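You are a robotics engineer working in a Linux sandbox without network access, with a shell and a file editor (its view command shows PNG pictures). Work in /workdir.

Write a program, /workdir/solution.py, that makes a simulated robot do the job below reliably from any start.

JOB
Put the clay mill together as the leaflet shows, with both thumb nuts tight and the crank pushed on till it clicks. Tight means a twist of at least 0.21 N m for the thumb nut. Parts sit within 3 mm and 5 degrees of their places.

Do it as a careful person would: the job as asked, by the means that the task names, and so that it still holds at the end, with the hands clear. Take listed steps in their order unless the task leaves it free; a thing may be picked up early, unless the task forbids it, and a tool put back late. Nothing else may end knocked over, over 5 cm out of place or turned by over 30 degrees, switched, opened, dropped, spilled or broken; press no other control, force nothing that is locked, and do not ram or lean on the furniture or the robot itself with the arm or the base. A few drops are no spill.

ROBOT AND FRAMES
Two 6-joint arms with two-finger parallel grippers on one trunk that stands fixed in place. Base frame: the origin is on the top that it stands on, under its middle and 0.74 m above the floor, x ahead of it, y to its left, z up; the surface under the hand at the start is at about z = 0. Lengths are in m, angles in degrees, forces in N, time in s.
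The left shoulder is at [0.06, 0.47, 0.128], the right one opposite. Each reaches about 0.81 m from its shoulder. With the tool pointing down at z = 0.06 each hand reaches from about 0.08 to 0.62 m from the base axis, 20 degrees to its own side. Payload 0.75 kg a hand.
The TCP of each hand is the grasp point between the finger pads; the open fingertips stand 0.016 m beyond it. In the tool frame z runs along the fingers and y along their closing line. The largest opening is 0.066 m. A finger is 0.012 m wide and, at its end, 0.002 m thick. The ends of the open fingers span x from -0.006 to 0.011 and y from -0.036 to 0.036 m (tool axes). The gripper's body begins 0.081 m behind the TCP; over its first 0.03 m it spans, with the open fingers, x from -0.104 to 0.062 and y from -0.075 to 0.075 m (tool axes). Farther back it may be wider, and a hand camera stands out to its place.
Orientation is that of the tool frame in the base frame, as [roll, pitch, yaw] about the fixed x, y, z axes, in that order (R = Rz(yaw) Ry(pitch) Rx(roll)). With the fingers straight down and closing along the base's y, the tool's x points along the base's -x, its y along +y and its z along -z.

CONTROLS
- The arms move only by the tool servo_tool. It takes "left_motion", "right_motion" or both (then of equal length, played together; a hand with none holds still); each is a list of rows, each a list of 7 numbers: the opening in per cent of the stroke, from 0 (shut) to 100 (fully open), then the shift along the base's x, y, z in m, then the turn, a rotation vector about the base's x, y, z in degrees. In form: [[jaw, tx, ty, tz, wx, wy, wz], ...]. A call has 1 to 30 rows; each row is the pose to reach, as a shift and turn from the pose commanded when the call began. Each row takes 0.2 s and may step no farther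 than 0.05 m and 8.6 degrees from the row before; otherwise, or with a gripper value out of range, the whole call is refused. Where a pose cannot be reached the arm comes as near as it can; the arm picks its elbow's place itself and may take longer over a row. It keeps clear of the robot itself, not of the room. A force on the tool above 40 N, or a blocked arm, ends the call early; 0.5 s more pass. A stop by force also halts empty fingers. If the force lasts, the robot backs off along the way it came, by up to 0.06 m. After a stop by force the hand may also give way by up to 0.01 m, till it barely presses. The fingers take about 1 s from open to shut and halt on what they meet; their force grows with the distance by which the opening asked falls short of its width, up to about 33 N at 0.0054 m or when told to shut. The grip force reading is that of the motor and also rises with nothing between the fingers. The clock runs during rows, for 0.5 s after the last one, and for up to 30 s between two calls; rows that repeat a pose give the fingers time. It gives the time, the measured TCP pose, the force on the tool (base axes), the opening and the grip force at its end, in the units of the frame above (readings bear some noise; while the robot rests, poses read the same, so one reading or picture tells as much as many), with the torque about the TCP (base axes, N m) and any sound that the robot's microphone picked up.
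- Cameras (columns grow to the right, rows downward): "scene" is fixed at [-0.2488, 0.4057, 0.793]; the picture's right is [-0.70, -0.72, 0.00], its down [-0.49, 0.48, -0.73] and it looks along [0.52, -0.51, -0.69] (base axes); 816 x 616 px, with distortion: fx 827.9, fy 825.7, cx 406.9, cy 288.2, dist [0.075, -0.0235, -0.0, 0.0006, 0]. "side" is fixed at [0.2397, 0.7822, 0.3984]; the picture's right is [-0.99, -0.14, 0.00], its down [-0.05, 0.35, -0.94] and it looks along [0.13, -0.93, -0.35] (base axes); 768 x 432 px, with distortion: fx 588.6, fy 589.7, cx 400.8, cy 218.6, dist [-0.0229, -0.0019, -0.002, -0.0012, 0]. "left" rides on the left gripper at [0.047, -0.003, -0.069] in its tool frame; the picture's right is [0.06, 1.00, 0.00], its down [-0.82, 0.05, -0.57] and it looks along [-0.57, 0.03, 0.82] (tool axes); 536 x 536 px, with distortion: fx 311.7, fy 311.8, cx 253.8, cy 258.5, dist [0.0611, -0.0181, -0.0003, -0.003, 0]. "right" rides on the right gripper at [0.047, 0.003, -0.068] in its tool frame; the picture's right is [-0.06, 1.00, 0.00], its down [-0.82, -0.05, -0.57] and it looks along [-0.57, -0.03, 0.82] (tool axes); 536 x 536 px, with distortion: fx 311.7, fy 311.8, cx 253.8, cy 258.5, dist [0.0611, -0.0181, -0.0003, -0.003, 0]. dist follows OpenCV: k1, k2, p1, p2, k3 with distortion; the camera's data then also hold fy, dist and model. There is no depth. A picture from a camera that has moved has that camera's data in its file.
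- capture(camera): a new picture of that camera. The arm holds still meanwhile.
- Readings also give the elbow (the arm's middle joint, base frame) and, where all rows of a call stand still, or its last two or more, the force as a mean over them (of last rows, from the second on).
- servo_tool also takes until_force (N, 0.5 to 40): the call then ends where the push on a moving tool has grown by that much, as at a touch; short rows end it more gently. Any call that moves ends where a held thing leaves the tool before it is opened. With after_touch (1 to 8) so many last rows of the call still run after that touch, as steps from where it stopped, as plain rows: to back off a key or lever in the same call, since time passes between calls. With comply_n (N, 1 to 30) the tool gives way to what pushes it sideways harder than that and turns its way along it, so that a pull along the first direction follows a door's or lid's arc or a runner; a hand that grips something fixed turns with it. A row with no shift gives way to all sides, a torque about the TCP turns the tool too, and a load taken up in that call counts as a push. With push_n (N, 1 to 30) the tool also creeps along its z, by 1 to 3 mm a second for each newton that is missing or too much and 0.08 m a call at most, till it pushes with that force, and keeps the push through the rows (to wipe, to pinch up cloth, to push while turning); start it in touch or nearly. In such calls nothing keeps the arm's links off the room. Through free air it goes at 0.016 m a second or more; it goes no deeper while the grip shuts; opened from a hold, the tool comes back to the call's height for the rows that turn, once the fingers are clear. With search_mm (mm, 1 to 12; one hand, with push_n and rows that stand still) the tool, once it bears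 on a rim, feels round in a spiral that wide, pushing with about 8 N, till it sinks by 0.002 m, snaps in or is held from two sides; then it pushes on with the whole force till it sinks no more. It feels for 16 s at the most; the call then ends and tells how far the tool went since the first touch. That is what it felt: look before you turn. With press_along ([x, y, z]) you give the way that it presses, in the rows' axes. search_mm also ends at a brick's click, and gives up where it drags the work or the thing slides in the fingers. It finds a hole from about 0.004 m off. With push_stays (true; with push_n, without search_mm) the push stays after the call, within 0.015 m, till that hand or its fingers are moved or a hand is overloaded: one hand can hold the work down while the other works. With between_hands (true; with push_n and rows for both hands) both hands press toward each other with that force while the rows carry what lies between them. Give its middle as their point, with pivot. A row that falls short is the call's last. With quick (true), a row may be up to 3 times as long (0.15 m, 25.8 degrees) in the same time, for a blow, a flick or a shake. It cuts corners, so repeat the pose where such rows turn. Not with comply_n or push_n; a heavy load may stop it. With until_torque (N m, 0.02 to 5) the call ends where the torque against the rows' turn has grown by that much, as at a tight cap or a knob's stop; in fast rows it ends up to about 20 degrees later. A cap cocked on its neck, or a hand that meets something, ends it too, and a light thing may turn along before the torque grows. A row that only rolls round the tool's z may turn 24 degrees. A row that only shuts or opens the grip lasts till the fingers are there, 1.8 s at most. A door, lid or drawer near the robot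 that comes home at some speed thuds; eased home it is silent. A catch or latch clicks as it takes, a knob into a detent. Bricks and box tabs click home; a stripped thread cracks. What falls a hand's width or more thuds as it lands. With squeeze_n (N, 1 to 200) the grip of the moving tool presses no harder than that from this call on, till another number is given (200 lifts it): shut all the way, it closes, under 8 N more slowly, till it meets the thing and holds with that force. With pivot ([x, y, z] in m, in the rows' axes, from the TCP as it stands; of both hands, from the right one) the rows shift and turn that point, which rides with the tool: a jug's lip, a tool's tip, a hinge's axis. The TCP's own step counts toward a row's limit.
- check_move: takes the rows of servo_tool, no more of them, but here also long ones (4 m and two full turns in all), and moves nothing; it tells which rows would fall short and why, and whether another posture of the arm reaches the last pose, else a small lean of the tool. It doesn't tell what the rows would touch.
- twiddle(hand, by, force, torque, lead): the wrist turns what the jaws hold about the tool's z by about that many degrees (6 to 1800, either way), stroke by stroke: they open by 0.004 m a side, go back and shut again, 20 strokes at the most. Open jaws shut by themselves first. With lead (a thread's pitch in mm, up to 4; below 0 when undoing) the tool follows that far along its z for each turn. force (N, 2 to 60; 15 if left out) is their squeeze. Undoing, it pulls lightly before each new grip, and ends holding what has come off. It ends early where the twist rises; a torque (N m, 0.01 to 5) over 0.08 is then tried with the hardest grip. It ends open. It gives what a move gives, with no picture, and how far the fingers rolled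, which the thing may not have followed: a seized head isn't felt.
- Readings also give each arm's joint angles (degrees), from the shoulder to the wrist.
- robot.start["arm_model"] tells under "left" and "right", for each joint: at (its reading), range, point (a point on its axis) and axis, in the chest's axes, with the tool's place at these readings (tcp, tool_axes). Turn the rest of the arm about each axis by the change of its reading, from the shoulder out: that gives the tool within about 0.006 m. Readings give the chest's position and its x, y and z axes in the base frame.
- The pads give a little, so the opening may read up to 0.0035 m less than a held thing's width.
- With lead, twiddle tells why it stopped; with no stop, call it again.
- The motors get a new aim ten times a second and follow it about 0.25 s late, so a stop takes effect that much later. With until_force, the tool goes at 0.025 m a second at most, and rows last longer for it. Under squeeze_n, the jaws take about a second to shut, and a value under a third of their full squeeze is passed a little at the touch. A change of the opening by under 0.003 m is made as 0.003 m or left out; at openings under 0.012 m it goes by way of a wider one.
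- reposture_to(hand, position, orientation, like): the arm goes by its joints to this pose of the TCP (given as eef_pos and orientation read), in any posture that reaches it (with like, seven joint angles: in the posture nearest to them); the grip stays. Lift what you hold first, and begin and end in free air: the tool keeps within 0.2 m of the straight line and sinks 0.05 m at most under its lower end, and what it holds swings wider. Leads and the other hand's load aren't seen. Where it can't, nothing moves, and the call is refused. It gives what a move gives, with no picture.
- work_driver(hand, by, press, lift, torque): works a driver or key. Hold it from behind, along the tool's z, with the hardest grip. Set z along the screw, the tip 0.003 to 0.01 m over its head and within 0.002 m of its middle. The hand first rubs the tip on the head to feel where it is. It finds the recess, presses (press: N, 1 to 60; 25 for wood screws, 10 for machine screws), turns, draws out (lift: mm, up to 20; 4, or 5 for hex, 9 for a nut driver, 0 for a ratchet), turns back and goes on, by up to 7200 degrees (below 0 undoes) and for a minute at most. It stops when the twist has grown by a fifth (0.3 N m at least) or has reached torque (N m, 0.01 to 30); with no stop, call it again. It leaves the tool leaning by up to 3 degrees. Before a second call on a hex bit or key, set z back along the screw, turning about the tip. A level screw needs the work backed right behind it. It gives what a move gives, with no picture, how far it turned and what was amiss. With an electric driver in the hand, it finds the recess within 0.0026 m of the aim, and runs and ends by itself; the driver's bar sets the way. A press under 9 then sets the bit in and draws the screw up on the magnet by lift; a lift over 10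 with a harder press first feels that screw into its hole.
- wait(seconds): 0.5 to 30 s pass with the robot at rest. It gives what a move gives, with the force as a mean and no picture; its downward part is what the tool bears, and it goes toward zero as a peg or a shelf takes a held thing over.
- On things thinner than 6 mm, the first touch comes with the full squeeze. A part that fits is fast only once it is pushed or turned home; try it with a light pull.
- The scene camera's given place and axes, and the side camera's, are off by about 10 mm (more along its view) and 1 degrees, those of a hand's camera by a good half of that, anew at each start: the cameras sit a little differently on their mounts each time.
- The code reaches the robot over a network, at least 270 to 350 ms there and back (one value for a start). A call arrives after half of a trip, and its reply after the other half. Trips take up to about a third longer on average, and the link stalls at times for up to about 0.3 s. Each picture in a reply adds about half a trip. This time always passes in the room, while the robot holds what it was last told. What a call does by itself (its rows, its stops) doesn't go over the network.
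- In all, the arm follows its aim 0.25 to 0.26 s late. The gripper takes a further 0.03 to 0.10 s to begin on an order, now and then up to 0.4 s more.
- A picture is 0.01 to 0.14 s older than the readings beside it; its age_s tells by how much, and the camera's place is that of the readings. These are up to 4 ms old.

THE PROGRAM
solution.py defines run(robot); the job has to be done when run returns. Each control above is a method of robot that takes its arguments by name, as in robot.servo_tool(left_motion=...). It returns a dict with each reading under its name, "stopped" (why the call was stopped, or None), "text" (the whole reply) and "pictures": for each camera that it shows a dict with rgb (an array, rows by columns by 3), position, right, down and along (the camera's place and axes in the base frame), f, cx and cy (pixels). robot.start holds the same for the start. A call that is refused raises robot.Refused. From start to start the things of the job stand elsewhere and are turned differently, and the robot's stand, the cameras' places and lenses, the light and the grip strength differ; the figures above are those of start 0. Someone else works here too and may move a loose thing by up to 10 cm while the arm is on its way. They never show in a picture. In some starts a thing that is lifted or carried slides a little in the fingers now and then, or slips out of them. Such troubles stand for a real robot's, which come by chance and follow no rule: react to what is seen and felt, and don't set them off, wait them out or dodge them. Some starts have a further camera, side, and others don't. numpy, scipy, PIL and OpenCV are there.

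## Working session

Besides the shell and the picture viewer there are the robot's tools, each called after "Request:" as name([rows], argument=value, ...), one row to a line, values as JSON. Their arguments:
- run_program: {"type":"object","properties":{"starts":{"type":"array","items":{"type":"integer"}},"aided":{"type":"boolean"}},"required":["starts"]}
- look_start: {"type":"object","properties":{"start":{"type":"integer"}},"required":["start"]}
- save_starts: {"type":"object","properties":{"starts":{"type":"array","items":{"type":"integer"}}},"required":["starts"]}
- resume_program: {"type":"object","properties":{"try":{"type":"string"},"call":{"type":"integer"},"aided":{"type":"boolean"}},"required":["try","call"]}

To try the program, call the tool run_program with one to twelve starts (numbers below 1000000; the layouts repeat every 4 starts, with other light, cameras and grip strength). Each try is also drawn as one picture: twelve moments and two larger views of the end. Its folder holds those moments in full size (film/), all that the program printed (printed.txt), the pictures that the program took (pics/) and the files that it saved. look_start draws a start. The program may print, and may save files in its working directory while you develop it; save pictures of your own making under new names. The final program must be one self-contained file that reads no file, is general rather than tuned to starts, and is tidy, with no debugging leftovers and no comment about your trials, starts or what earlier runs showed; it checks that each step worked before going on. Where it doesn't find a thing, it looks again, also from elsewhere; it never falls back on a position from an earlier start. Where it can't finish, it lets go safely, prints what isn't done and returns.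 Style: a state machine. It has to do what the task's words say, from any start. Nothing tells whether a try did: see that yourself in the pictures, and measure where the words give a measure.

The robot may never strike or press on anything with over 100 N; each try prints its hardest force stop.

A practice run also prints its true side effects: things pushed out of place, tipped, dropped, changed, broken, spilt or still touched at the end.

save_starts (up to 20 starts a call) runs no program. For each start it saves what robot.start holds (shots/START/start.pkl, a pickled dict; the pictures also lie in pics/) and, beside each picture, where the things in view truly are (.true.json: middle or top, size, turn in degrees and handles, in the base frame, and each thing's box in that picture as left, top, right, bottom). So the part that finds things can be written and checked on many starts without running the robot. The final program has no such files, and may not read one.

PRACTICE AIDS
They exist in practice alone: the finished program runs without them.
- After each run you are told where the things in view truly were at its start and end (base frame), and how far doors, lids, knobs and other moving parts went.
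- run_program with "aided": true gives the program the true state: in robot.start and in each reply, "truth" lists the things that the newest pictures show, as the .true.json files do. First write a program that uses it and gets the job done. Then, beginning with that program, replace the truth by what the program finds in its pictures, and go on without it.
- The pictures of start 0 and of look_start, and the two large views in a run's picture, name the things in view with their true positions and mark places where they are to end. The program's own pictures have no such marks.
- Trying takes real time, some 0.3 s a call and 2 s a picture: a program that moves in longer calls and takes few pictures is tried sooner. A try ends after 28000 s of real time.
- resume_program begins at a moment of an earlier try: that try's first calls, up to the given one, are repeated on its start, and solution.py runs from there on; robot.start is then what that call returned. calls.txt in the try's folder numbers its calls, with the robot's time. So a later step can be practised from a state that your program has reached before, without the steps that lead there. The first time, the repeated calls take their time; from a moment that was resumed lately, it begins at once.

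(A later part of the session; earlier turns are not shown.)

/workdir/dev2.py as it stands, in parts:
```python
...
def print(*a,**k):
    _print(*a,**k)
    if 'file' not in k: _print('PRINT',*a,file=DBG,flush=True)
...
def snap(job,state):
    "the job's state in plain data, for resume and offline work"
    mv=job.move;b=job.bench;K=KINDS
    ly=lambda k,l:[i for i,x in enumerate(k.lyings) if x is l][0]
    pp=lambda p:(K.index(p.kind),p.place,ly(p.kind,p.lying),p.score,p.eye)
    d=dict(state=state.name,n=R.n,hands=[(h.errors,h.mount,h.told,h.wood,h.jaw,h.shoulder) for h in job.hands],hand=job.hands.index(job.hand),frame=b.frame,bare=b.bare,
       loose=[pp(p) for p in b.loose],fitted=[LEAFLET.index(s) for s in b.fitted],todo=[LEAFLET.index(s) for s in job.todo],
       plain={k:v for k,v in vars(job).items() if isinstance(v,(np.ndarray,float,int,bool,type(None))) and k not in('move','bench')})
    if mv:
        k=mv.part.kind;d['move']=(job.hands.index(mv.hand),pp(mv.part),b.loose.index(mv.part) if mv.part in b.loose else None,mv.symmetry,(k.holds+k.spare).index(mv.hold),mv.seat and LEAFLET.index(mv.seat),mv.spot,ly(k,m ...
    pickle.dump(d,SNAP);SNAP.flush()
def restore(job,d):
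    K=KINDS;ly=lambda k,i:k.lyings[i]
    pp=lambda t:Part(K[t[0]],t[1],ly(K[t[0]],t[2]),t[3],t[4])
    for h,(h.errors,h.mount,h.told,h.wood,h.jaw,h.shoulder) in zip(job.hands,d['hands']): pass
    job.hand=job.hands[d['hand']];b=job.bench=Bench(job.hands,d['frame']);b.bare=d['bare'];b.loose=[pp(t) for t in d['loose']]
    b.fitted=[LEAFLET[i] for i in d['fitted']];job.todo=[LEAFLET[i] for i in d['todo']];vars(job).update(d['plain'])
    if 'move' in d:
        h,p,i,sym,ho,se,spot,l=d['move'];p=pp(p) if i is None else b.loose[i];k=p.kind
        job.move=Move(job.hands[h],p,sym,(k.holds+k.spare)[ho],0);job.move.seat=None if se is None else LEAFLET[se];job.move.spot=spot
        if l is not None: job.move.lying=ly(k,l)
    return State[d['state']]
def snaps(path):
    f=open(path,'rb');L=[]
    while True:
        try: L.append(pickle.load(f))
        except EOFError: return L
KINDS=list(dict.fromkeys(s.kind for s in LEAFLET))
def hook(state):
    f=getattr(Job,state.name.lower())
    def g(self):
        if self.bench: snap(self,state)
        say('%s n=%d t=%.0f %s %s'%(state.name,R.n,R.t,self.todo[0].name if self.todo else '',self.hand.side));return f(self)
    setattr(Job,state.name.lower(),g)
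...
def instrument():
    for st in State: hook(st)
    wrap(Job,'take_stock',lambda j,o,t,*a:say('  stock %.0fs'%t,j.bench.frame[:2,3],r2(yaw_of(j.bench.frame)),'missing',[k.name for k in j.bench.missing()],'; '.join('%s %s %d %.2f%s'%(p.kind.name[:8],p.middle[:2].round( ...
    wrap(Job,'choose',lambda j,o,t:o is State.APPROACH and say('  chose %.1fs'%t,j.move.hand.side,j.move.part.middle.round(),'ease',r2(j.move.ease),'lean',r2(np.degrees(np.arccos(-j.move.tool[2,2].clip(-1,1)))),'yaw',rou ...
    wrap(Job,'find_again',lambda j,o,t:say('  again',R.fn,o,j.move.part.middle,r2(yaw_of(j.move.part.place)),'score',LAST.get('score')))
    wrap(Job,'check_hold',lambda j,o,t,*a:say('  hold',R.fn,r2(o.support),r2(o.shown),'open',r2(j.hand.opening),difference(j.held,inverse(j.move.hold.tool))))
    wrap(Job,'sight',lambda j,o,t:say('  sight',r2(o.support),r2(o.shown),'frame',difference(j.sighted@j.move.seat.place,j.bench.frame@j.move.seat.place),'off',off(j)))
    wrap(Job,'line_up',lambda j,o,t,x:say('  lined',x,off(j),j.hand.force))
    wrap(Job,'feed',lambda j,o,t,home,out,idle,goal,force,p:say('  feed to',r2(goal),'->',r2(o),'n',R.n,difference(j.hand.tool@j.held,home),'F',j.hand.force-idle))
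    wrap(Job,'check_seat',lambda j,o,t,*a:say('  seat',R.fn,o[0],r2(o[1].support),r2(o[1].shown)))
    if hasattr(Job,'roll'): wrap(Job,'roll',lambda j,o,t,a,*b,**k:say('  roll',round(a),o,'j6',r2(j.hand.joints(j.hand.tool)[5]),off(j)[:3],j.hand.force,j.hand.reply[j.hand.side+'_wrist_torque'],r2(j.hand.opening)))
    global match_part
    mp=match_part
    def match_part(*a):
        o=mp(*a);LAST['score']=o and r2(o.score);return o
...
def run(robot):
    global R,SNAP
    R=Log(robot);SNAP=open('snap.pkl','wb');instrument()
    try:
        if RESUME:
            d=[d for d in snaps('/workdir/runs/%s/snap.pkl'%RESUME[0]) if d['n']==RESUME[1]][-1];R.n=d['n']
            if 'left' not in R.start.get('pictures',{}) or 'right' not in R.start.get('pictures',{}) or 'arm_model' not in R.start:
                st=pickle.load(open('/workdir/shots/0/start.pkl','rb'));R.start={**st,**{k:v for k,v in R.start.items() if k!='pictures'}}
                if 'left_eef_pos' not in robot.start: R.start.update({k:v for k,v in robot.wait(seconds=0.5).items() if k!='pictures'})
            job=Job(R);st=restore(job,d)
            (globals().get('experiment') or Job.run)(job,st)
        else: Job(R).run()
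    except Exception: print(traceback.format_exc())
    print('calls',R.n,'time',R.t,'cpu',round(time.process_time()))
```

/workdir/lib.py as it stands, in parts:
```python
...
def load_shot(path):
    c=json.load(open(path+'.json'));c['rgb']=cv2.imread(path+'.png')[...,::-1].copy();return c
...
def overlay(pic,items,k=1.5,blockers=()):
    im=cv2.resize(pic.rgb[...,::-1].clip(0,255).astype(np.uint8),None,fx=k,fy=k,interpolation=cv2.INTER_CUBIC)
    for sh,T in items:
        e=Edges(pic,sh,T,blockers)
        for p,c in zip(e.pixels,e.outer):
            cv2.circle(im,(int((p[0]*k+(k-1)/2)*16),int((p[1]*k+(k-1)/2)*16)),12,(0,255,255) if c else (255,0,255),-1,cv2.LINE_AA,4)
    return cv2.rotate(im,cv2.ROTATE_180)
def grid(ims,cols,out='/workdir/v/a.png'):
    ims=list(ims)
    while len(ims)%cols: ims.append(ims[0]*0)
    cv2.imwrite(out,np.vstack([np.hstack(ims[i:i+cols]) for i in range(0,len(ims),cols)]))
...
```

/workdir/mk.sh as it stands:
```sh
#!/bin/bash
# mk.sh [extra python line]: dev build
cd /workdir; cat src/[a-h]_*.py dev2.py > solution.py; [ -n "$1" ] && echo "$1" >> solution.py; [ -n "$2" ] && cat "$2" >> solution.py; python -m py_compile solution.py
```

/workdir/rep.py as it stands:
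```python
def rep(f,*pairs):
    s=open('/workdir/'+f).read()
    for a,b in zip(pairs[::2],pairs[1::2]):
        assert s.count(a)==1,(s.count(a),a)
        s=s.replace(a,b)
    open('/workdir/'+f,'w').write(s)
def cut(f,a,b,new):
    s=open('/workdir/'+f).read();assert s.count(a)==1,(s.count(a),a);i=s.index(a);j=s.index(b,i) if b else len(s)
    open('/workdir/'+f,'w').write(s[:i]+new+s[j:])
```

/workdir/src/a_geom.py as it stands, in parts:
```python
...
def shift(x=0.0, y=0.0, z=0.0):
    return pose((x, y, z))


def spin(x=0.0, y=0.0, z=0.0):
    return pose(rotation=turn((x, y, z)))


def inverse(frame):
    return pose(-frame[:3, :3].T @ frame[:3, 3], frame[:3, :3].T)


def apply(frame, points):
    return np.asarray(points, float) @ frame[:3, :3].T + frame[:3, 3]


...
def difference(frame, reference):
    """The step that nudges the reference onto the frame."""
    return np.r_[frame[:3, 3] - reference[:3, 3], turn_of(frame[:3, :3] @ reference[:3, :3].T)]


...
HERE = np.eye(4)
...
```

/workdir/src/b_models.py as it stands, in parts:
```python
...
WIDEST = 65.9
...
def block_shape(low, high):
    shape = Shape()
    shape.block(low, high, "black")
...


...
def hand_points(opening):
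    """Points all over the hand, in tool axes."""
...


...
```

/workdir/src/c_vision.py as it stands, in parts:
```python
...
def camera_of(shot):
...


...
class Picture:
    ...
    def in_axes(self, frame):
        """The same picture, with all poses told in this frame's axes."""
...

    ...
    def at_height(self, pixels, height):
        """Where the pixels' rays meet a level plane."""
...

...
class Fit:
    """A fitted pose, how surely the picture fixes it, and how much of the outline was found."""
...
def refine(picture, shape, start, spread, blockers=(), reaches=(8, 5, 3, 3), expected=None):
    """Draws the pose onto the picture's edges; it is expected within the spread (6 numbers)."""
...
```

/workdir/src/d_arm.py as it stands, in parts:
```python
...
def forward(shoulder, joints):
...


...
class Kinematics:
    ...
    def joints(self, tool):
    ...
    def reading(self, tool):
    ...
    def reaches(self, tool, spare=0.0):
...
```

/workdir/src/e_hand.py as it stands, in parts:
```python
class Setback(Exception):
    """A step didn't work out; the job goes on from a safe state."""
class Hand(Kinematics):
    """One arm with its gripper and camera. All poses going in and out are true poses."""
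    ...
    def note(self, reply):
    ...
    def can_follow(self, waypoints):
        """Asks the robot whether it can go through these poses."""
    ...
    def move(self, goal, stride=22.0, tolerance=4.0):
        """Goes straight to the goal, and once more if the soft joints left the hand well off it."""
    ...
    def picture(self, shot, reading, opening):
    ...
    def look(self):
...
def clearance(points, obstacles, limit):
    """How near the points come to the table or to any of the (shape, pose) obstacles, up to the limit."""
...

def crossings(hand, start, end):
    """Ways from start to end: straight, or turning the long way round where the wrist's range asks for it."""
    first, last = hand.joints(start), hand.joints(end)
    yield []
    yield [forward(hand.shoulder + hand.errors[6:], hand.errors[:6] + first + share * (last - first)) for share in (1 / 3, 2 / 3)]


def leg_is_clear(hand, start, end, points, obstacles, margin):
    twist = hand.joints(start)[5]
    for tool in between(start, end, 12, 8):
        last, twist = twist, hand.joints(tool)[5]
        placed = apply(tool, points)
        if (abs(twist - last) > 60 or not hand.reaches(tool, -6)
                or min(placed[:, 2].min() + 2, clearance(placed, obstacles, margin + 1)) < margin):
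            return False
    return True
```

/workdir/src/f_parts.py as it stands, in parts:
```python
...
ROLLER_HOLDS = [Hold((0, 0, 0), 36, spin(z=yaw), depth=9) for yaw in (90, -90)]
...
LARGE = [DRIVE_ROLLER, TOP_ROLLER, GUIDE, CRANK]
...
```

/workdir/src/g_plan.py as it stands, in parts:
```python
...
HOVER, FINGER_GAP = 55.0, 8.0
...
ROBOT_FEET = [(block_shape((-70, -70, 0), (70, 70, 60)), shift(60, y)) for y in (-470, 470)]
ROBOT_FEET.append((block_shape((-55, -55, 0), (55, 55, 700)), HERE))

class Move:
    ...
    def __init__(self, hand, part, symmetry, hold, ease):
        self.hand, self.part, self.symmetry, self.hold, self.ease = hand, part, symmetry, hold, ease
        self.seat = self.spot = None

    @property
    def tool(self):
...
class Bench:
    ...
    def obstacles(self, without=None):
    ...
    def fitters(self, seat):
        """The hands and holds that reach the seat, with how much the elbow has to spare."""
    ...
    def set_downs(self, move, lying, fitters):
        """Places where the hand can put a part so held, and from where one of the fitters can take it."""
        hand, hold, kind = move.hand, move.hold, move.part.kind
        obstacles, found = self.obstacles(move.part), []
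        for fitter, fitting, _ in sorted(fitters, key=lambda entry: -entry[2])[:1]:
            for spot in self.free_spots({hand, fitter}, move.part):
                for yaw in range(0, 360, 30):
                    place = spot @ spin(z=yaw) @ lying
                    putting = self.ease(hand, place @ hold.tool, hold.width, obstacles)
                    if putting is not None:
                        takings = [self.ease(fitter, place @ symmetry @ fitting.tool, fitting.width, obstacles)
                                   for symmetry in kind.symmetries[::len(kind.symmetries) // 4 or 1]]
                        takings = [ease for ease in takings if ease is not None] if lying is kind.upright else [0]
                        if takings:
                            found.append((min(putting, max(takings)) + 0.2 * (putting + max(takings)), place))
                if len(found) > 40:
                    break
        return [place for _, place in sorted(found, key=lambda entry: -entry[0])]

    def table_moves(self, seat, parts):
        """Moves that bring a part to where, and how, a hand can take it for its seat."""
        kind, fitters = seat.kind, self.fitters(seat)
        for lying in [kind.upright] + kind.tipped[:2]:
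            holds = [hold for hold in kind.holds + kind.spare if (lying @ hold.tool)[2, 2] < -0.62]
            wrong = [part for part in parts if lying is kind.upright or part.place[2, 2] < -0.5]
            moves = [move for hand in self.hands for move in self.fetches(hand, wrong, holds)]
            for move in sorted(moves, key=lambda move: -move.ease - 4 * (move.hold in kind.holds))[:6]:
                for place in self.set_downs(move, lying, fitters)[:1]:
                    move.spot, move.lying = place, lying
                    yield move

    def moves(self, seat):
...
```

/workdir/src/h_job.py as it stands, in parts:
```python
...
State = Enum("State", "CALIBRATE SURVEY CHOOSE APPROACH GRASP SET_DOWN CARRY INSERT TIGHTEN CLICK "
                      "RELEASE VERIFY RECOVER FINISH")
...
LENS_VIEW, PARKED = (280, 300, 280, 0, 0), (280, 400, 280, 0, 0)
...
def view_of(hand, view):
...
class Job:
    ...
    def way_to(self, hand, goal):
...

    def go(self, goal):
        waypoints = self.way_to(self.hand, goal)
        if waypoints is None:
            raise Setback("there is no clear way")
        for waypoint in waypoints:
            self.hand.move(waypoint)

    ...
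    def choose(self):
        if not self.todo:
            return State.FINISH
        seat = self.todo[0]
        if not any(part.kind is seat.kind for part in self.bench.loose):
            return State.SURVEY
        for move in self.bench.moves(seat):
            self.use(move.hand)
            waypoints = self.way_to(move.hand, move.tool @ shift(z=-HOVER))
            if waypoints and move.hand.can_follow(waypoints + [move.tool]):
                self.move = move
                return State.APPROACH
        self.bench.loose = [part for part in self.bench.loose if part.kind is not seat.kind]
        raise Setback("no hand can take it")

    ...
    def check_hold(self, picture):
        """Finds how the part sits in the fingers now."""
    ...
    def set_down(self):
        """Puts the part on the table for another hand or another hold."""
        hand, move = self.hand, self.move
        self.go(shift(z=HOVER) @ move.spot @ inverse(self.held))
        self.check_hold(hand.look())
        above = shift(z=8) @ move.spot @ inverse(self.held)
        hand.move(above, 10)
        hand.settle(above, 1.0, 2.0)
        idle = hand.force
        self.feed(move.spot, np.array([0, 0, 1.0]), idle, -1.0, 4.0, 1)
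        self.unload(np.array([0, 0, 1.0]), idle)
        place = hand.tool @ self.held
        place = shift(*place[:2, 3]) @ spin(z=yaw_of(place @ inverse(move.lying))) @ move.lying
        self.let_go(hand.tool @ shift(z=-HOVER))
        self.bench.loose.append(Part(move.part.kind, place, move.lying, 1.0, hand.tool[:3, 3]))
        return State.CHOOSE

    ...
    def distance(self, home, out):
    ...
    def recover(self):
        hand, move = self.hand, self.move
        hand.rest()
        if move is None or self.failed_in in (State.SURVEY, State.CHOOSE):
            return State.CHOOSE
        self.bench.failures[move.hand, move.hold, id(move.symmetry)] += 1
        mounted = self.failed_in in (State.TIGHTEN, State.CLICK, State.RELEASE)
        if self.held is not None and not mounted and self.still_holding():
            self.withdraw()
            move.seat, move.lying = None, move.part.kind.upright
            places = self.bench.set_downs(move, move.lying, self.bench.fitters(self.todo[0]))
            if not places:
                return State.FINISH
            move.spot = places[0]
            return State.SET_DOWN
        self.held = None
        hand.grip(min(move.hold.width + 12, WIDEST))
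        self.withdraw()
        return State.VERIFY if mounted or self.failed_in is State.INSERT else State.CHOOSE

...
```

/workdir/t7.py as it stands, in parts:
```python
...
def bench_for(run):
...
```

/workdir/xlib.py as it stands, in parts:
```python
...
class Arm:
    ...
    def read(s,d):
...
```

```bash
cd /workdir; export OPENBLAS_NUM_THREADS=1; cat > off.py <<'E'
from lib import *
import os
src=open('/workdir/dev2.py').read()
exec(src[src.index('def restore'):src.index('def hook')])
def logs(run):
    f=open('/workdir/runs/%s/log.pkl'%run,'rb');L=[]
    while True:
        try: L.append(pickle.load(f))
        except EOFError: return L
class Rb: pass
def job_at(run,n,state=None):
    "job restored at the last snapshot up to call n; hands as read at call n"
    L=logs(run);st=pickle.load(open('/workdir/shots/0/start.pkl','rb'));r=Rb();r.start=st;J=Job(r)
    S=snaps('/workdir/runs/%s/snap.pkl'%run);n0=S[0]['n'] if L[0][2].get('time',0)>0 else 0
    d=[d for d in S if d['n']<=n and (state is None or d['state']==state)][-1];restore(J,d)
    last=[l[2] for l in L[:n-n0+1] if 'left_eef_pos' in l[2]][-1]
    for h in J.hands: h.note(last)
    J.L=L;J.run_=run;J.n0=n0
    return J
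def pic_at(run,name):
    L=logs(run);S=snaps('/workdir/runs/%s/snap.pkl'%run);n0=S[0]['n'] if L[0][2].get('time',0)>0 else 0
    n=[i for i,l in enumerate(L) if l[3] and l[3].startswith(str(name).zfill(3))][0]+n0;J=job_at(run,max(n,S[0]['n']));fn=L[n-n0][3];h=[h for h in J.hands if h.side in fn][0]
    h.note([l[2] for l in L[:n-n0+1] if 'left_eef_pos' in l[2]][-1])
    shot=load_shot('/workdir/runs/%s/pics/%s'%(run,fn));h.read=camera_of(shot)@inverse(h.told)
    return J,h,h.picture(shot,h.read,h.opening)
E
grep -n -m3 -B6 "PRINT" runs/012_start2/debug.txt | cut -c1-200 | head -12; python - <<'E'
from off import *
for run in ('012_start2','012_start1'):
    n=[d['n'] for d in snaps('runs/%s/snap.pkl'%run) if d['state']=='RECOVER'][0]
    J=job_at(run,n,'SET_DOWN');h=J.hand;goal=shift(z=HOVER)@J.move.spot@inverse(J.held)
    pts=np.vstack([hand_points(h.opening),apply(J.held,J.move.part.kind.skin)]);obs=J.bench.obstacles()
    print(h.tool[:3,3],goal[:3,3],h.joints(h.tool),h.joints(goal),[clearance(apply(t,pts),obs,30) for t in (h.tool,goal)])
    for ht in np.arange(70,330,20):
        r,f=at_height(h,h.tool,ht),at_height(h,goal,ht)
        if r is None or f is None: print(ht,r is None,f is None);continue
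        print(ht,[[leg_is_clear(h,a,b,pts,obs,10) for a,b in zip([r[-1]]+w,w+[f[-1]])] for w in crossings(h,r[-1],f[-1])],end=' ')
E
```

```text
5-APPROACH n=71 t=151 brass bearing (right) left
6-  again 097_left None [115.71 134.59  10.95] 140.39 score 0.71
7-GRASP n=75 t=190 brass bearing (right) left
8-  again 104_left None [115.36 134.46  11.4 ] 140.39 score 0.69
9-  hold 119_left 0.69 0.89 open 26.5 [ 0.24 -0.16 -0.99 -0.12  0.56 -0.03]
10-SET_DOWN n=92 t=241 brass bearing (right) left
11:PRINT Setback at brass bearing (right), in SET_DOWN: there is no clear way
12-RECOVER n=92 t=241 brass bearing (right) left
13-SET_DOWN n=94 t=245 brass bearing (right) left
14:PRINT Setback at brass bearing (right), in SET_DOWN: there is no clear way
15-RECOVER n=94 t=245 brass bearing (right) left
16-SET_DOWN n=95 t=248 brass bearing (right) left
[118.21 131.8   83.25] [143.48 -39.79  82.05] [-79.64   3.14 114.49  -1.86  62.94 -39.69] [-80.33  34.37  66.62  -1.33  79.03 -80.26] [np.float64(17.558308542873704), np.float64(25.550528215940616)]
70 [[False], [False, True, True]] 90 [[False], [False, True, True]] 110 [[False], [False, True, True]] 130 [[False], [False, True, True]] 150 [[False], [False, True, True]] 170 [[False], [False, True, True]] 190 [[False], [False, True, True]] 210 [[False], [False, True, True]] 230 [[False], [False, True, True]] 250 [[False], [False, True, True]] 270 [[False], [False, True, True]] 290 [[False], [False, True, True]] 310 [[False], [False, True, True]] [281.22 159.39  79.73] [107.48 152.58  77.96] [ -54.05   10.24  106.2     0.31   63.03 -117.19] [-81.38  -0.18 120.43   1.01  58.6   67.81] [np.float64(22.077813953798994), np.float64(26.249920370247565)]
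70 [[False], [False, True, False]] 90 [[False], [False, True, False]] 110 [[False], [True, True, False]] 130 [[False], [True, True, False]] 150 [[False], [True, True, False]] 170 [[False], [True, True, False]] 190 [[False], [True, True, False]] 210 [[False], [True, True, False]] 230 [[False], [True, True, False]] 250 [[False], [True, True, False]] 270 [[False], [True, True, False]] 290 [[False], [True, True, False]] 310 [[False], [True, True, False]] 
```

```bash
cd /workdir; export OPENBLAS_NUM_THREADS=1; python - <<'E'
from rep import *
rep('src/g_plan.py','''ROBOT_FEET.append((block_shape((-55, -55, 0), (55, 55, 700)), HERE))''','''ROBOT_FEET += [(block_shape((-55, -55, 0), (55, 55, 60)), HERE), (block_shape((-35, -35, 0), (35, 35, 700)), HERE)]''',
'''        self.seat = self.spot = None
''','''        self.seat, self.spots, self.lying = None, [], part.kind.upright
''','''                for place in self.set_downs(move, lying, fitters)[:1]:
                    move.spot, move.lying = place, lying
                    yield move
''','''                move.spots, move.lying = self.set_downs(move, lying, fitters), lying
                if move.spots:
                    yield move
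''','''                            found.append((min(putting, max(takings)) + 0.2 * (putting + max(takings)), place))
''','''                            turning = abs(hand.joints(place @ hold.tool)[5] - hand.joints(move.tool)[5])
                            found.append((min(putting, max(takings)) + 0.2 * (putting + max(takings)) - 0.01 * turning, place))
''')
cut('src/e_hand.py','def crossings','def leg_is_clear','''def crossings(hand, start, end):
    """Ways from start to end: straight, as the joints turn (the wrist's range may ask for it), or bowed away from the trunk."""
    first, last = hand.joints(start), hand.joints(end)
    yield []
    for bow in (0, 60, 120):
        yield [shift(x=bow) @ forward(hand.shoulder + hand.errors[6:], hand.errors[:6] + first + share * (last - first))
               for share in (1 / 3, 2 / 3)]


''')
rep('src/h_job.py','''        self.go(shift(z=HOVER) @ move.spot @ inverse(self.held))
        self.check_hold(hand.look())
        above = shift(z=8) @ move.spot @ inverse(self.held)
''','''        spot = next((spot for spot in move.spots[:12] if self.can_get_to(hand, spot @ inverse(self.held), shift(z=HOVER))), None)
        if spot is None:
            raise Setback("there is no place to put it")
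        self.go(shift(z=HOVER) @ spot @ inverse(self.held))
        self.check_hold(hand.look())
        above = shift(z=8) @ spot @ inverse(self.held)
''','self.feed(move.spot,','self.feed(spot,','''            waypoints = self.way_to(move.hand, move.tool @ shift(z=-HOVER))
            if waypoints and move.hand.can_follow(waypoints + [move.tool]):
''','''            if self.can_get_to(move.hand, move.tool, shift(*(-HOVER * move.tool[:3, 2]))):
''','''    def go(self, goal):''','''    def can_get_to(self, hand, tool, back):
        """Whether the hand can get to the pose, by way of one that lies this far back from it."""
        waypoints = self.way_to(hand, back @ tool)
        return bool(waypoints) and hand.can_follow(waypoints + [tool])

    def go(self, goal):''','''            places = self.bench.set_downs(move, move.lying, self.bench.fitters(self.todo[0]))
            if not places:
                return State.FINISH
            move.spot = places[0]
''','''            move.spots = self.bench.set_downs(move, move.lying, self.bench.fitters(self.todo[0]))
''')
rep('dev2.py','mv.spot,ly(k,mv.lying) if mv.spot is not None else None','mv.spots,ly(k,mv.lying)','job.move.spot=spot','job.move.spots=spot','None if j.move.spot is None else j.move.spot[:2,3]','[x[:2,3] for x in j.move.spots[:1]]')
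E
cat > dry.py <<'E'
from lib import *
import t7
from t7 import bench_for
G=t7.__dict__
def play(h,tools,**o):
    for t in tools:
        if not h.reaches(t,-8): h.reply=dict(stopped='dry reach %s'%h.joints(t));return False
    h.read=h.reading(tools[-1]);return True
def grip(h,o,**k): h.jaw=100*o/WIDEST;h.opening=o if o else J.move.hold.width-0.5;return True
Hand.play=play;Hand.grip=grip;Hand.rest=lambda h,*a:None;Hand.look=lambda h:None;Hand.can_follow=lambda h,w:True
Job.find_again=lambda j:None;Job.check_hold=lambda j,p:None;Job.sight=lambda j:None
def feed(j,home,out,idle,goal,*a):
    d=j.distance(home,out);g=max(goal-0.1,0);j.hand.play([shift(*((g-d)*out))@j.hand.tool]);return g
Job.feed=feed;Job.start_thread=lambda j:True;Job.tighten=lambda j:State.RELEASE;Job.click=lambda j:State.RELEASE
Job.check_seat=lambda j,p,s:(np.zeros(6),Fit(HERE,support=1,shown=1));Job.survey=lambda j:(print('   lost',j.todo[0].name),State.FINISH)[1]
for nm in ('hang_crank',): setattr(Job,nm,lambda j:State.VERIFY)
ch=Job.choose
def choose(j):
    o=ch(j)
    if o is State.APPROACH: j.count+=1;j.txt.append('%s%s%s'%(j.move.hand.side[0],'*' if j.move.hold not in j.move.part.kind.holds else '',j.move.spots[0][:2,3].astype(int).tolist() if j.move.spots else ''))
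    return o
Job.choose=choose
def shuffle(B,rng):
    parts=B.loose;B.loose=[];B.frame=shift(*rng.uniform(-12,12,2))@B.frame@spin(z=rng.uniform(-6,6));B.bare[:]=True
    for p in sorted(parts,key=lambda p:p.kind not in LARGE):
        for i in range(200):
            T=shift(*rng.uniform(-1,1,2)*(30 if p.kind.holds is ROLLER_HOLDS else 70))@p.place@spin(z=rng.uniform(-30,30))
            if 100<T[0,3]<520 and clearance(apply(T,p.kind.skin),B.obstacles(),30)>24: break
        else: T=p.place
        p.place=T;B.loose.append(p)
for a in sys.argv[1:]:
    run,_,seed=a.partition(':');t=time.time()
    J,B=bench_for('runs/008_start'+run);J.count=0;J.txt=[]
    if seed: shuffle(B,np.random.default_rng(int(seed)))
    for h in J.hands: h.read=h.reading(view_of(h,PARKED));h.force=np.zeros(3)
    J.run(State.CHOOSE);print(a,J.count,'%.0fs'%(time.time()-t),' '.join(J.txt) if not seed else '')
E
sed -i 's/^from lib import \*$/from lib import */' t7.py; python dry.py 0 2 0:1 0:2 2:1 2:2 > v/o0.txt 2>&1 & python dry.py 9 3 9:1 9:2 3:1 3:2 > v/o1.txt 2>&1; wait; cat v/o0.txt v/o1.txt | uniq -c | cut -c1-330
```

```text
      1 The clay mill is put together.
      1 0 22 27s r r*[120, -120] r r l[140, -40] r r*[120, -160] r r l[140, -40] r l[140, -40] r r l*[140, -40] r l[140, -20] r l*[140, 20] r r r
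      1 The clay mill is put together.
      1 2 19 19s l[140, 40] r l r l[140, -40] r l r l[140, -40] r l l[140, 40] r l l[140, 40] r l r r
      1 Setback at middle bearing (left), in CHOOSE: no hand can take it
      1    lost middle bearing (left)
      1 Not done: middle bearing (left), top roller, top bearing (right), top bearing (left), bridge bar (right), bridge bar (left), thumb nut (right), thumb nut (left), feed guide, crank
      1 0:1 6 6s 
      1 The clay mill is put together.
      1 0:2 21 26s 
      1 The clay mill is put together.
      1 2:1 19 21s 
      1 The clay mill is put together.
      1 2:2 19 21s 
      1 The clay mill is put together.
      1 9 20 23s l[140, 0] r l*[120, 160] l r l[140, -20] r l r l[140, -20] r l l[140, 40] r l l[140, 40] r l r r
      1 The clay mill is put together.
      1 3 18 19s r l r l[140, -40] r l r l[140, -40] r l l[140, 40] r l l[140, 0] r l r r
      1 The clay mill is put together.
      1 9:1 21 24s 
      1 The clay mill is put together.
      1 9:2 19 22s 
      1 The clay mill is put together.
      1 3:1 18 19s 
      1 The clay mill is put together.
      1 3:2 18 20s 
```

```bash
cd /workdir; ./mk.sh
```

```text
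(no output)
```

Request:
run_program(starts=[3], aided=true)

```text
start 3: the program ran to its end; ended at 1526 s after 553 calls; force stops 0; side effects: none; picture: runs/013_start3/film.png
truly, at the start (base frame, m): brass bearing middle [0.123, 0.081, 0.011], turned -116.0 degrees; middle bearing middle [0.22, 0.206, 0.019], turned -116.0 degrees; top bearing middle [0.154, 0.226, 0.016], turned -86.0 degrees; bridge bar middle [0.364, 0.188, 0.006], turned -66.0 degrees; brass bearing middle [0.288, 0.176, 0.011], turned -85.0 degrees; middle bearing middle [0.304, 0.248, 0.019], turned -115.0 degrees; top bearing middle [0.243, 0.343, 0.016], turned -102.0 degrees; bridge bar middle [0.404, 0.266, 0.006], turned -99.0 degrees; drive roller middle [0.246, -0.313, 0.026], turned 1.0 degrees; top roller middle [0.327, -0.302, 0.026], turned -179.0 degrees; feed guide middle [0.401, -0.322, 0.009], turned -89.0 degrees; thumb nut middle [0.459, 0.193, 0.007], turned -81.0 degrees; thumb nut middle [0.474, 0.25, 0.007], turned -59.0 degrees; crank middle [0.454, -0.153, 0.01], turned 20.0 degrees; roller rest middle [0.286, -0.302, 0.014], turned -89.0 degrees; pegged star middle [0.343, 0.501, 0.016], turned -97.0 degrees
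truly, at the end (base frame, m): brass bearing middle [0.28, -0.092, 0.061], turned 90.0 degrees; middle bearing middle [0.28, 0.072, 0.091], turned -90.0 degrees; top bearing middle [0.154, 0.226, 0.016], turned -86.0 degrees; bridge bar middle [0.364, 0.188, 0.006], turned -66.0 degrees; brass bearing middle [0.28, 0.072, 0.061], turned -90.0 degrees; middle bearing middle [0.28, -0.093, 0.091], turned 90.0 degrees; top bearing middle [0.243, 0.343, 0.016], turned -102.0 degrees; bridge bar middle [0.404, 0.266, 0.006], turned -99.0 degrees; drive roller middle [0.28, -0.021, 0.072], turned 0.0 degrees; top roller middle [0.279, -0.01, 0.11], turned 0.0 degrees; feed guide middle [0.401, -0.322, 0.009], turned -89.0 degrees; thumb nut middle [0.459, 0.193, 0.007], turned -81.0 degrees; thumb nut middle [0.474, 0.25, 0.007], turned -59.0 degrees; crank middle [0.454, -0.153, 0.01], turned 20.0 degrees; pegged bear middle [0.23, 0.501, 0.016], turned -84.0 degrees; pegged bear middle [0.23, 0.557, 0.016], turned -97.0 degrees
Setback at top bearing (right), in CHOOSE: there is no clear way
Setback at top bearing (right), in CHOOSE: there is no clear way
Setback at top bearing (right), in CHOOSE: there is no clear way
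Setback at top bearing (right), in CHOOSE: there is no clear way
Setback at top bearing (right), in CHOOSE: there is no clear way
Setback at top bearing (right), in CHOOSE: there is no clear way
Setback at top bearing (right), in CHOOSE: there is no clear way
Setback at top bearing (right), in CHOOSE: there is no clear way
Setback at top bearing (right), in CHOOSE: there is no clear way
Setback at top bearing (right), in CHOOSE: there is no clear way
Setback at top bearing (right), in CHOOSE: there is no clear way
Setback at top bearing (right), in FINISH: there is no clear way
calls 553 time 1526.3 cpu 72
```

```bash
cd /workdir; grep -v -E "^(CHOOSE|APPROACH|GRASP|CARRY|RELEASE|VERIFY|SET_DOWN)|again|stock" runs/013_start3/debug.txt | cut -c1-170 | tail -150
```

```text
CALIBRATE n=0 t=0 brass bearing (right) right
  chose 0.1s right [125.  80.  11.] ease 31.71 lean 0.0 yaw 154 w 27 spot []
  hold 115_right 0.8 0.92 open 26.6 [ 0.49  0.05 -2.12  0.28  0.43  0.19]
  hold 126_right 0.92 0.92 open 26.6 [ 0.47  0.07 -2.11  0.21 -0.21  0.09]
  sight 0.88 0.36 frame [0.33 0.19 0.82 0.05 0.1  0.05] off [ -1.84  -1.52 130.62  -0.23  -1.12  -0.12]
INSERT n=102 t=261 brass bearing (right) right
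  hold 135_right 0.92 0.92 open 26.6 [ 0.42  0.08 -2.1   0.2  -0.36  0.09]
  sight 0.91 0.25 frame [ 0.41  0.02  0.97  0.06  0.08 -0.01] off [ 0.49 -0.44 97.65  0.09  0.15  0.16]
  lined (0, 0) [ 0.29 -0.17 97.67  0.05 -0.13  0.16] [-0.1 -1.  -1.9]
  feed to 87.9 -> 87.47 n 115 [ 0.65 -0.61 87.47  0.34 -0.35 -0.01] F [2.1 3.4 0.8]
  feed to 13.3 -> 11.92 n 131 [ 1.1  -0.43 11.92  0.69 -0.64 -0.06] F [ 0.3 -0.2  1.2]
  seat 170_right [ 0.18  0.08 -0.63  0.02  0.14 -0.24] 0.6 0.63
  chose 0.1s left [292. 173.  11.] ease 32.12 lean 0.0 yaw 5 w 27 spot []
  hold 195_left 0.84 0.91 open 26.6 [ 0.04  0.03 -0.01 -0.13 -0.35  0.36]
  hold 201_left 0.93 0.9 open 26.6 [ 0.03 -0.01  0.   -0.02 -0.43  0.45]
  sight 0.89 0.42 frame [ 0.66 -0.42  0.77 -0.01 -0.07  0.08] off [  0.64  -1.66 133.94  -0.68  -0.32  -0.19]
INSERT n=168 t=443 brass bearing (left) left
  hold 208_left 0.94 0.9 open 26.6 [ 0.07 -0.02 -0.06 -0.01 -0.46  0.43]
  sight 0.88 0.29 frame [ 0.55 -0.26  0.78  0.02 -0.08  0.11] off [-0.22  0.12 97.96 -0.17 -0.06  0.01]
  lined (0, 0) [-0.22  0.12 97.96 -0.17 -0.06  0.01] [ 2.3 -3.5 -2.2]
  feed to 87.9 -> 87.89 n 175 [ 0.61  0.64 87.89 -0.65 -0.34  0.17] F [0.4 0.6 1.3]
  feed to 11.3 -> 9.98 n 192 [ 1.61  0.65  9.99 -1.2  -0.85 -0.02] F [-1.7  3.5  1.9]
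  seat 238_left [ 0.15 -0.36 -1.7   0.11  0.08 -0.36] 0.76 0.51
  chose 0.1s right [ 248. -313.   26.] ease 27.82 lean 0.0 yaw 90 w 36 spot []
  hold 256_right 0.6 0.46 open 34.4 [ 2.33  0.26 -3.03 -0.   -0.35  0.05]
  hold 266_right 0.69 0.44 open 34.4 [ 3.68 -0.05 -4.7   0.35  0.63 -0.36]
  sight 0.69 0.14 frame [ 0.15  0.07  0.52  0.05  0.13 -0.08] off [ -0.35  -0.29 106.79  -1.43  -0.27   0.22]
INSERT n=228 t=604 drive roller right
  hold 276_right 0.54 0.47 open 34.4 [ 5.93 -0.43 -6.62  0.62  3.38  0.1 ]
  sight 0.81 0.22 frame [ 0.66  0.53  0.92 -0.21  0.05  0.01] off [ 0.08 -1.53 23.87 -2.29 -0.13 -0.46]
  lined (0, 0) [-0.15  1.03 23.68  0.27 -0.17 -0.05] [ 2.5  5.8 -4.1]
  feed to 13.0 -> 11.72 n 242 [-0.04  0.94 11.72  0.85 -0.52 -0.04] F [-3.6 -8.1  0.5]
  feed to 0.3 -> 0.07 n 245 [ 0.43  1.75  0.06  1.43 -0.85 -0.23] F [-3.  -6.9  5.7]
  seat 295_right [-0.83 -0.64  0.51  0.17  0.02  0.06] 0.96 0.46
  chose 1.3s left [308. 245.  19.] ease 15.47 lean 0.0 yaw -25 w 27 spot [array([140., -40.])]
  hold 324_left 0.93 0.89 open 26.0 [ 0.35  0.09  0.27 -0.24 -0.19 -0.08]
  hold 332_left 0.97 0.89 open 26.0 [ 0.38 -0.01  0.16 -0.09 -0.27  0.11]
  feed to -1.0 -> -0.83 n 298 [ 0.45 -1.99 -0.83 -1.02 -0.18  0.06] F [-0.8  6.9  3.2]
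  chose 0.1s right [140. -42.  19.] ease 34.36 lean 0.0 yaw 90 w 27 spot []
  hold 373_right 0.92 0.9 open 26.2 [-0.22  0.11  0.12  0.21 -0.34  0.13]
  hold 380_right 0.91 0.88 open 26.0 [-0.26  0.05  0.45  0.26 -0.2   0.29]
  sight 0.8 0.39 frame [ 0.1   0.23  1.01  0.05 -0.   -0.02] off [ -0.47   0.83 105.91  -0.15   0.48  -0.07]
INSERT n=336 t=895 middle bearing (right) right
  hold 391_right 0.87 0.88 open 26.0 [-0.28  0.06  0.44  0.25 -0.34  0.32]
  sight 0.89 0.28 frame [0.46 0.   0.73 0.05 0.05 0.03] off [-0.26  0.46 77.04  0.28 -0.36  0.05]
  lined (0, 0) [ 1.31 -0.83 74.38 -0.07  0.11  0.07] [-0.9  1.1 -0.9]
  feed to 65.9 -> 63.28 n 349 [ 0.38 -0.41 63.28  0.12  0.   -0.09] F [1.8 3.5 2.6]
  feed to 0.3 -> -0.38 n 362 [ 1.04  0.   -0.38  0.78 -0.48 -0.01] F [ 1.1 -0.5  7. ]
  seat 420_right [-0.22 -0.07  0.14  0.06 -0.2   0.41] 0.72 0.66
  chose 0.1s left [224. 204.  19.] ease 31.84 lean 0.0 yaw -27 w 27 spot []
  hold 440_left 0.96 0.89 open 26.0 [ 0.27  0.11 -0.29 -0.28 -0.41  0.47]
  hold 447_left 0.91 0.89 open 26.0 [ 0.28  0.11 -0.27 -0.24 -0.37  0.49]
  sight 0.87 0.43 frame [ 0.67 -0.59  1.07  0.04 -0.11  0.05] off [ -0.55   0.3  107.46   0.31   0.21  -0.06]
INSERT n=396 t=1054 middle bearing (left) left
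  hold 454_left 0.91 0.88 open 26.0 [ 0.21  0.07 -0.25 -0.13 -0.48  0.45]
  sight 0.92 0.29 frame [ 0.56 -0.28  0.95  0.   -0.07  0.09] off [ 1.53 -0.09 77.51 -0.49 -0.23 -0.09]
  lined (0, 0) [ 0.58  0.19 72.84  0.28 -0.05 -0.22] [ 1.7 -2.3 -0.8]
  feed to 65.9 -> 62.34 n 408 [ 0.71  0.51 62.34  0.18 -0.15 -0.14] F [-2.6  3.5 -2.4]
  feed to 0.3 -> -0.2 n 420 [ 1.05  0.62 -0.2  -0.3  -0.12 -0.12] F [-1.4  1.2  5.2]
  seat 480_left [ 0.02  0.18 -0.82 -0.16  0.03 -0.04] 0.82 0.65
  chose 0.1s right [ 328. -302.   26.] ease 27.52 lean 0.0 yaw 90 w 36 spot []
  hold 500_right 0.95 0.56 open 35.3 [ 1.79  0.25 -0.99 -0.2   0.42  0.3 ]
  hold 506_right 0.83 0.56 open 35.3 [ 2.45  0.25 -1.04 -0.05  0.28  0.37]
  sight 0.89 0.2 frame [ 0.27  0.4   1.21 -0.58 -0.06  0.09] off [-0.8  -0.85 63.73 -0.03  0.18 -0.04]
INSERT n=456 t=1224 top roller right
  hold 516_right 0.89 0.56 open 35.3 [ 3.27  0.28 -1.22  0.04 -0.01  0.31]
  sight 0.88 0.27 frame [ 0.46  0.42  0.84 -0.31 -0.02 -0.04] off [-0.74 -0.22 23.31  0.16 -0.04 -0.24]
  lined (0, 0) [-0.12 -0.07 23.79  0.03 -0.13  0.32] [-1.6 -4.  -3.7]
  feed to 13.0 -> 12.88 n 465 [ 0.37 -0.29 12.88  0.13 -0.13  0.16] F [2.7 5.7 2.7]
  feed to 0.3 -> 12.49 n 469 [ 0.76  0.1  12.49  0.03 -0.12  0.06] F [ 4.   8.5 11.2]
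  hold 532_right 0.94 0.58 open 35.3 [ 2.41  0.28 -0.88 -0.09 -6.2   0.19]
  sight 0.89 0.25 frame [ 0.55  0.41  0.84 -0.3  -0.03 -0.02] off [-0.88  1.01 20.98  6.07  0.11 -0.35]
  lined (0, 0) [ 0.31  0.08 21.65  0.19  0.13  0.07] [-2.1 -5.6 -5. ]
  feed to 13.0 -> 12.33 n 485 [ 0.39 -0.27 12.34  0.18  0.04  0.12] F [2.  6.6 3.2]
  feed to 0.3 -> 12.11 n 492 [ 0.42  0.97 12.1   0.67 -0.28  0.14] F [ 2.5  9.3 10.1]
  hold 553_right 0.83 0.6 open 35.3 [  2.71   0.25  -0.83  -0.1  -11.76   0.05]
  sight 0.91 0.27 frame [ 0.73  0.36  0.83 -0.41 -0.03 -0.03] off [ 0.59  0.39 21.36  5.48  0.28  0.52]
  lined (0.9, 0) [ 0.94  0.01 20.24  0.1  -0.12 -0.01] [-2.4 -7.4 -5.1]
  feed to 13.0 -> 12.53 n 502 [ 1.57  0.79 12.52  0.18 -0.41 -0.29] F [ 7.5 19.3 10.7]
  feed to 0.3 -> 11.91 n 513 [ 0.69  0.6  11.9   0.29 -0.42  0.09] F [ 6.9 17.3 10.8]
  hold 578_right 0.78 0.63 open 35.3 [  2.98   0.24  -0.94  -0.2  -17.73  -0.01]
  sight 0.89 0.27 frame [ 0.5   0.48  0.8  -0.39  0.03  0.04] off [-0.81  0.07 23.2   6.04  0.09 -0.09]
  lined (-0.9, 0) [-3.87 -3.38 27.54  0.66 -0.21 -0.39] [-1.1 -1.9 -1.7]
  feed to 13.0 -> 11.74 n 527 [-0.72 -3.05 11.76 -0.   -0.13  0.06] F [ 1.2 -1.4 -3.3]
  feed to 0.3 -> 1.35 n 536 [-0.22 -3.99  1.38  1.37 -0.83 -0.33] F [ 0.6 -0.6  4.9]
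  seat 601_right [-0.87  0.3   1.28 -1.15  0.14 -0.03] 0.83 0.86
PRINT Setback at top bearing (right), in CHOOSE: there is no clear way
RECOVER n=542 t=1497 top bearing (right) right
PRINT Setback at top bearing (right), in CHOOSE: there is no clear way
RECOVER n=543 t=1500 top bearing (right) right
PRINT Setback at top bearing (right), in CHOOSE: there is no clear way
RECOVER n=544 t=1503 top bearing (right) right
PRINT Setback at top bearing (right), in CHOOSE: there is no clear way
RECOVER n=545 t=1505 top bearing (right) right
PRINT Setback at top bearing (right), in CHOOSE: there is no clear way
RECOVER n=546 t=1508 top bearing (right) right
PRINT Setback at top bearing (right), in CHOOSE: there is no clear way
RECOVER n=547 t=1510 top bearing (right) right
PRINT Setback at top bearing (right), in CHOOSE: there is no clear way
RECOVER n=548 t=1513 top bearing (right) right
PRINT Setback at top bearing (right), in CHOOSE: there is no clear way
RECOVER n=549 t=1516 top bearing (right) right
PRINT Setback at top bearing (right), in CHOOSE: there is no clear way
RECOVER n=550 t=1518 top bearing (right) right
PRINT Setback at top bearing (right), in CHOOSE: there is no clear way
RECOVER n=551 t=1521 top bearing (right) right
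PRINT Setback at top bearing (right), in CHOOSE: there is no clear way
FINISH n=552 t=1524 top bearing (right) right
PRINT Setback at top bearing (right), in FINISH: there is no clear way
PRINT calls 553 time 1526.3 cpu 72
```

```bash
cd /workdir; export OPENBLAS_NUM_THREADS=1; for r in 012_start1 012_start2 008_start0 008_start2 008_start13; do echo $r $(stat -c %y runs/$r/log.pkl | cut -c12-19) $(stat -c %y runs/$r/pics/000_left.png | cut -c12-19) $(ls -tr runs/$r/pics/*.png | sed -n '5p;$p' | xargs stat -c %y | cut -c12-19); done; grep -E "again" runs/013_start3/debug.txt | sed -n '5,6p;13,14p'; python - <<'E'
from off import *
ims=[]
for nm in (256,276,500,516):
    J,h,p=pic_at('013_start3',nm);k=J.move.part.kind;p=p.in_axes(h.tool);T=inverse(J.move.hold.tool)
    f=refine(p,k.shape,T,[2,0.6,2,1,3,1],(),(10,6,4,3,3));f2=refine(p,k.shape,f.place,[20,6,20,10,30,10],(),(6,4,3,3))
    print(nm,difference(f.place,T),difference(f2.place,T),f2.support,np.sqrt(np.diag(np.linalg.inv(f2.information+1e-4*np.eye(6)))))
    ims.append(overlay(p,[(k.shape,T)]))
grid(ims,2)
E
```

```text
012_start1 18:20:59 00:00:00 00:00:00 00:00:00
012_start2 18:18:31 00:00:00 00:00:00 00:00:00
008_start0 17:02:08 00:00:00 00:00:00 00:00:00
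008_start2 17:02:20 00:00:00 00:00:00 00:00:00
008_start13 17:02:11 00:00:00 00:00:00 00:00:00
  again 245_right None [ 249.86 -312.13   25.84] 0.18 score 0.3
  again 248_right None [ 248.3  -306.17   21.78] -0.13 score 0.61
  again 488_right None [ 325.21 -303.56   28.59] 0.42 score 0.88
  again 492_right None [ 325.17 -304.82   29.27] 0.38 score 0.88
256 [ 2.19  0.33 -2.71 -0.07 -0.6   0.09] [ 3.98  0.71 -2.09 11.33 -1.92  0.55] 0.5383921926111088 [0.82 0.19 0.29 2.17 0.43 0.18]
276 [ 1.12 -0.06 -2.99  0.05  2.21 -0.19] [ 8.6   0.25 -5.54  4.43  1.38 -0.13] 0.4023536780341717 [0.87 0.18 0.25 2.23 0.3  0.09]
500 [ 1.79  0.25 -0.99 -0.08  0.42  0.3 ] [ 2.05  0.24 -1.03 -0.53  0.35  0.3 ] 0.9465376848735373 [0.54 0.13 0.1  1.66 0.16 0.04]
516 [ 2.89  0.28 -1.17  0.02  0.1   0.3 ] [ 3.37  0.33 -1.24  2.02 -0.03  0.31] 0.8820047024496117 [0.52 0.15 0.09 1.88 0.16 0.04]
```

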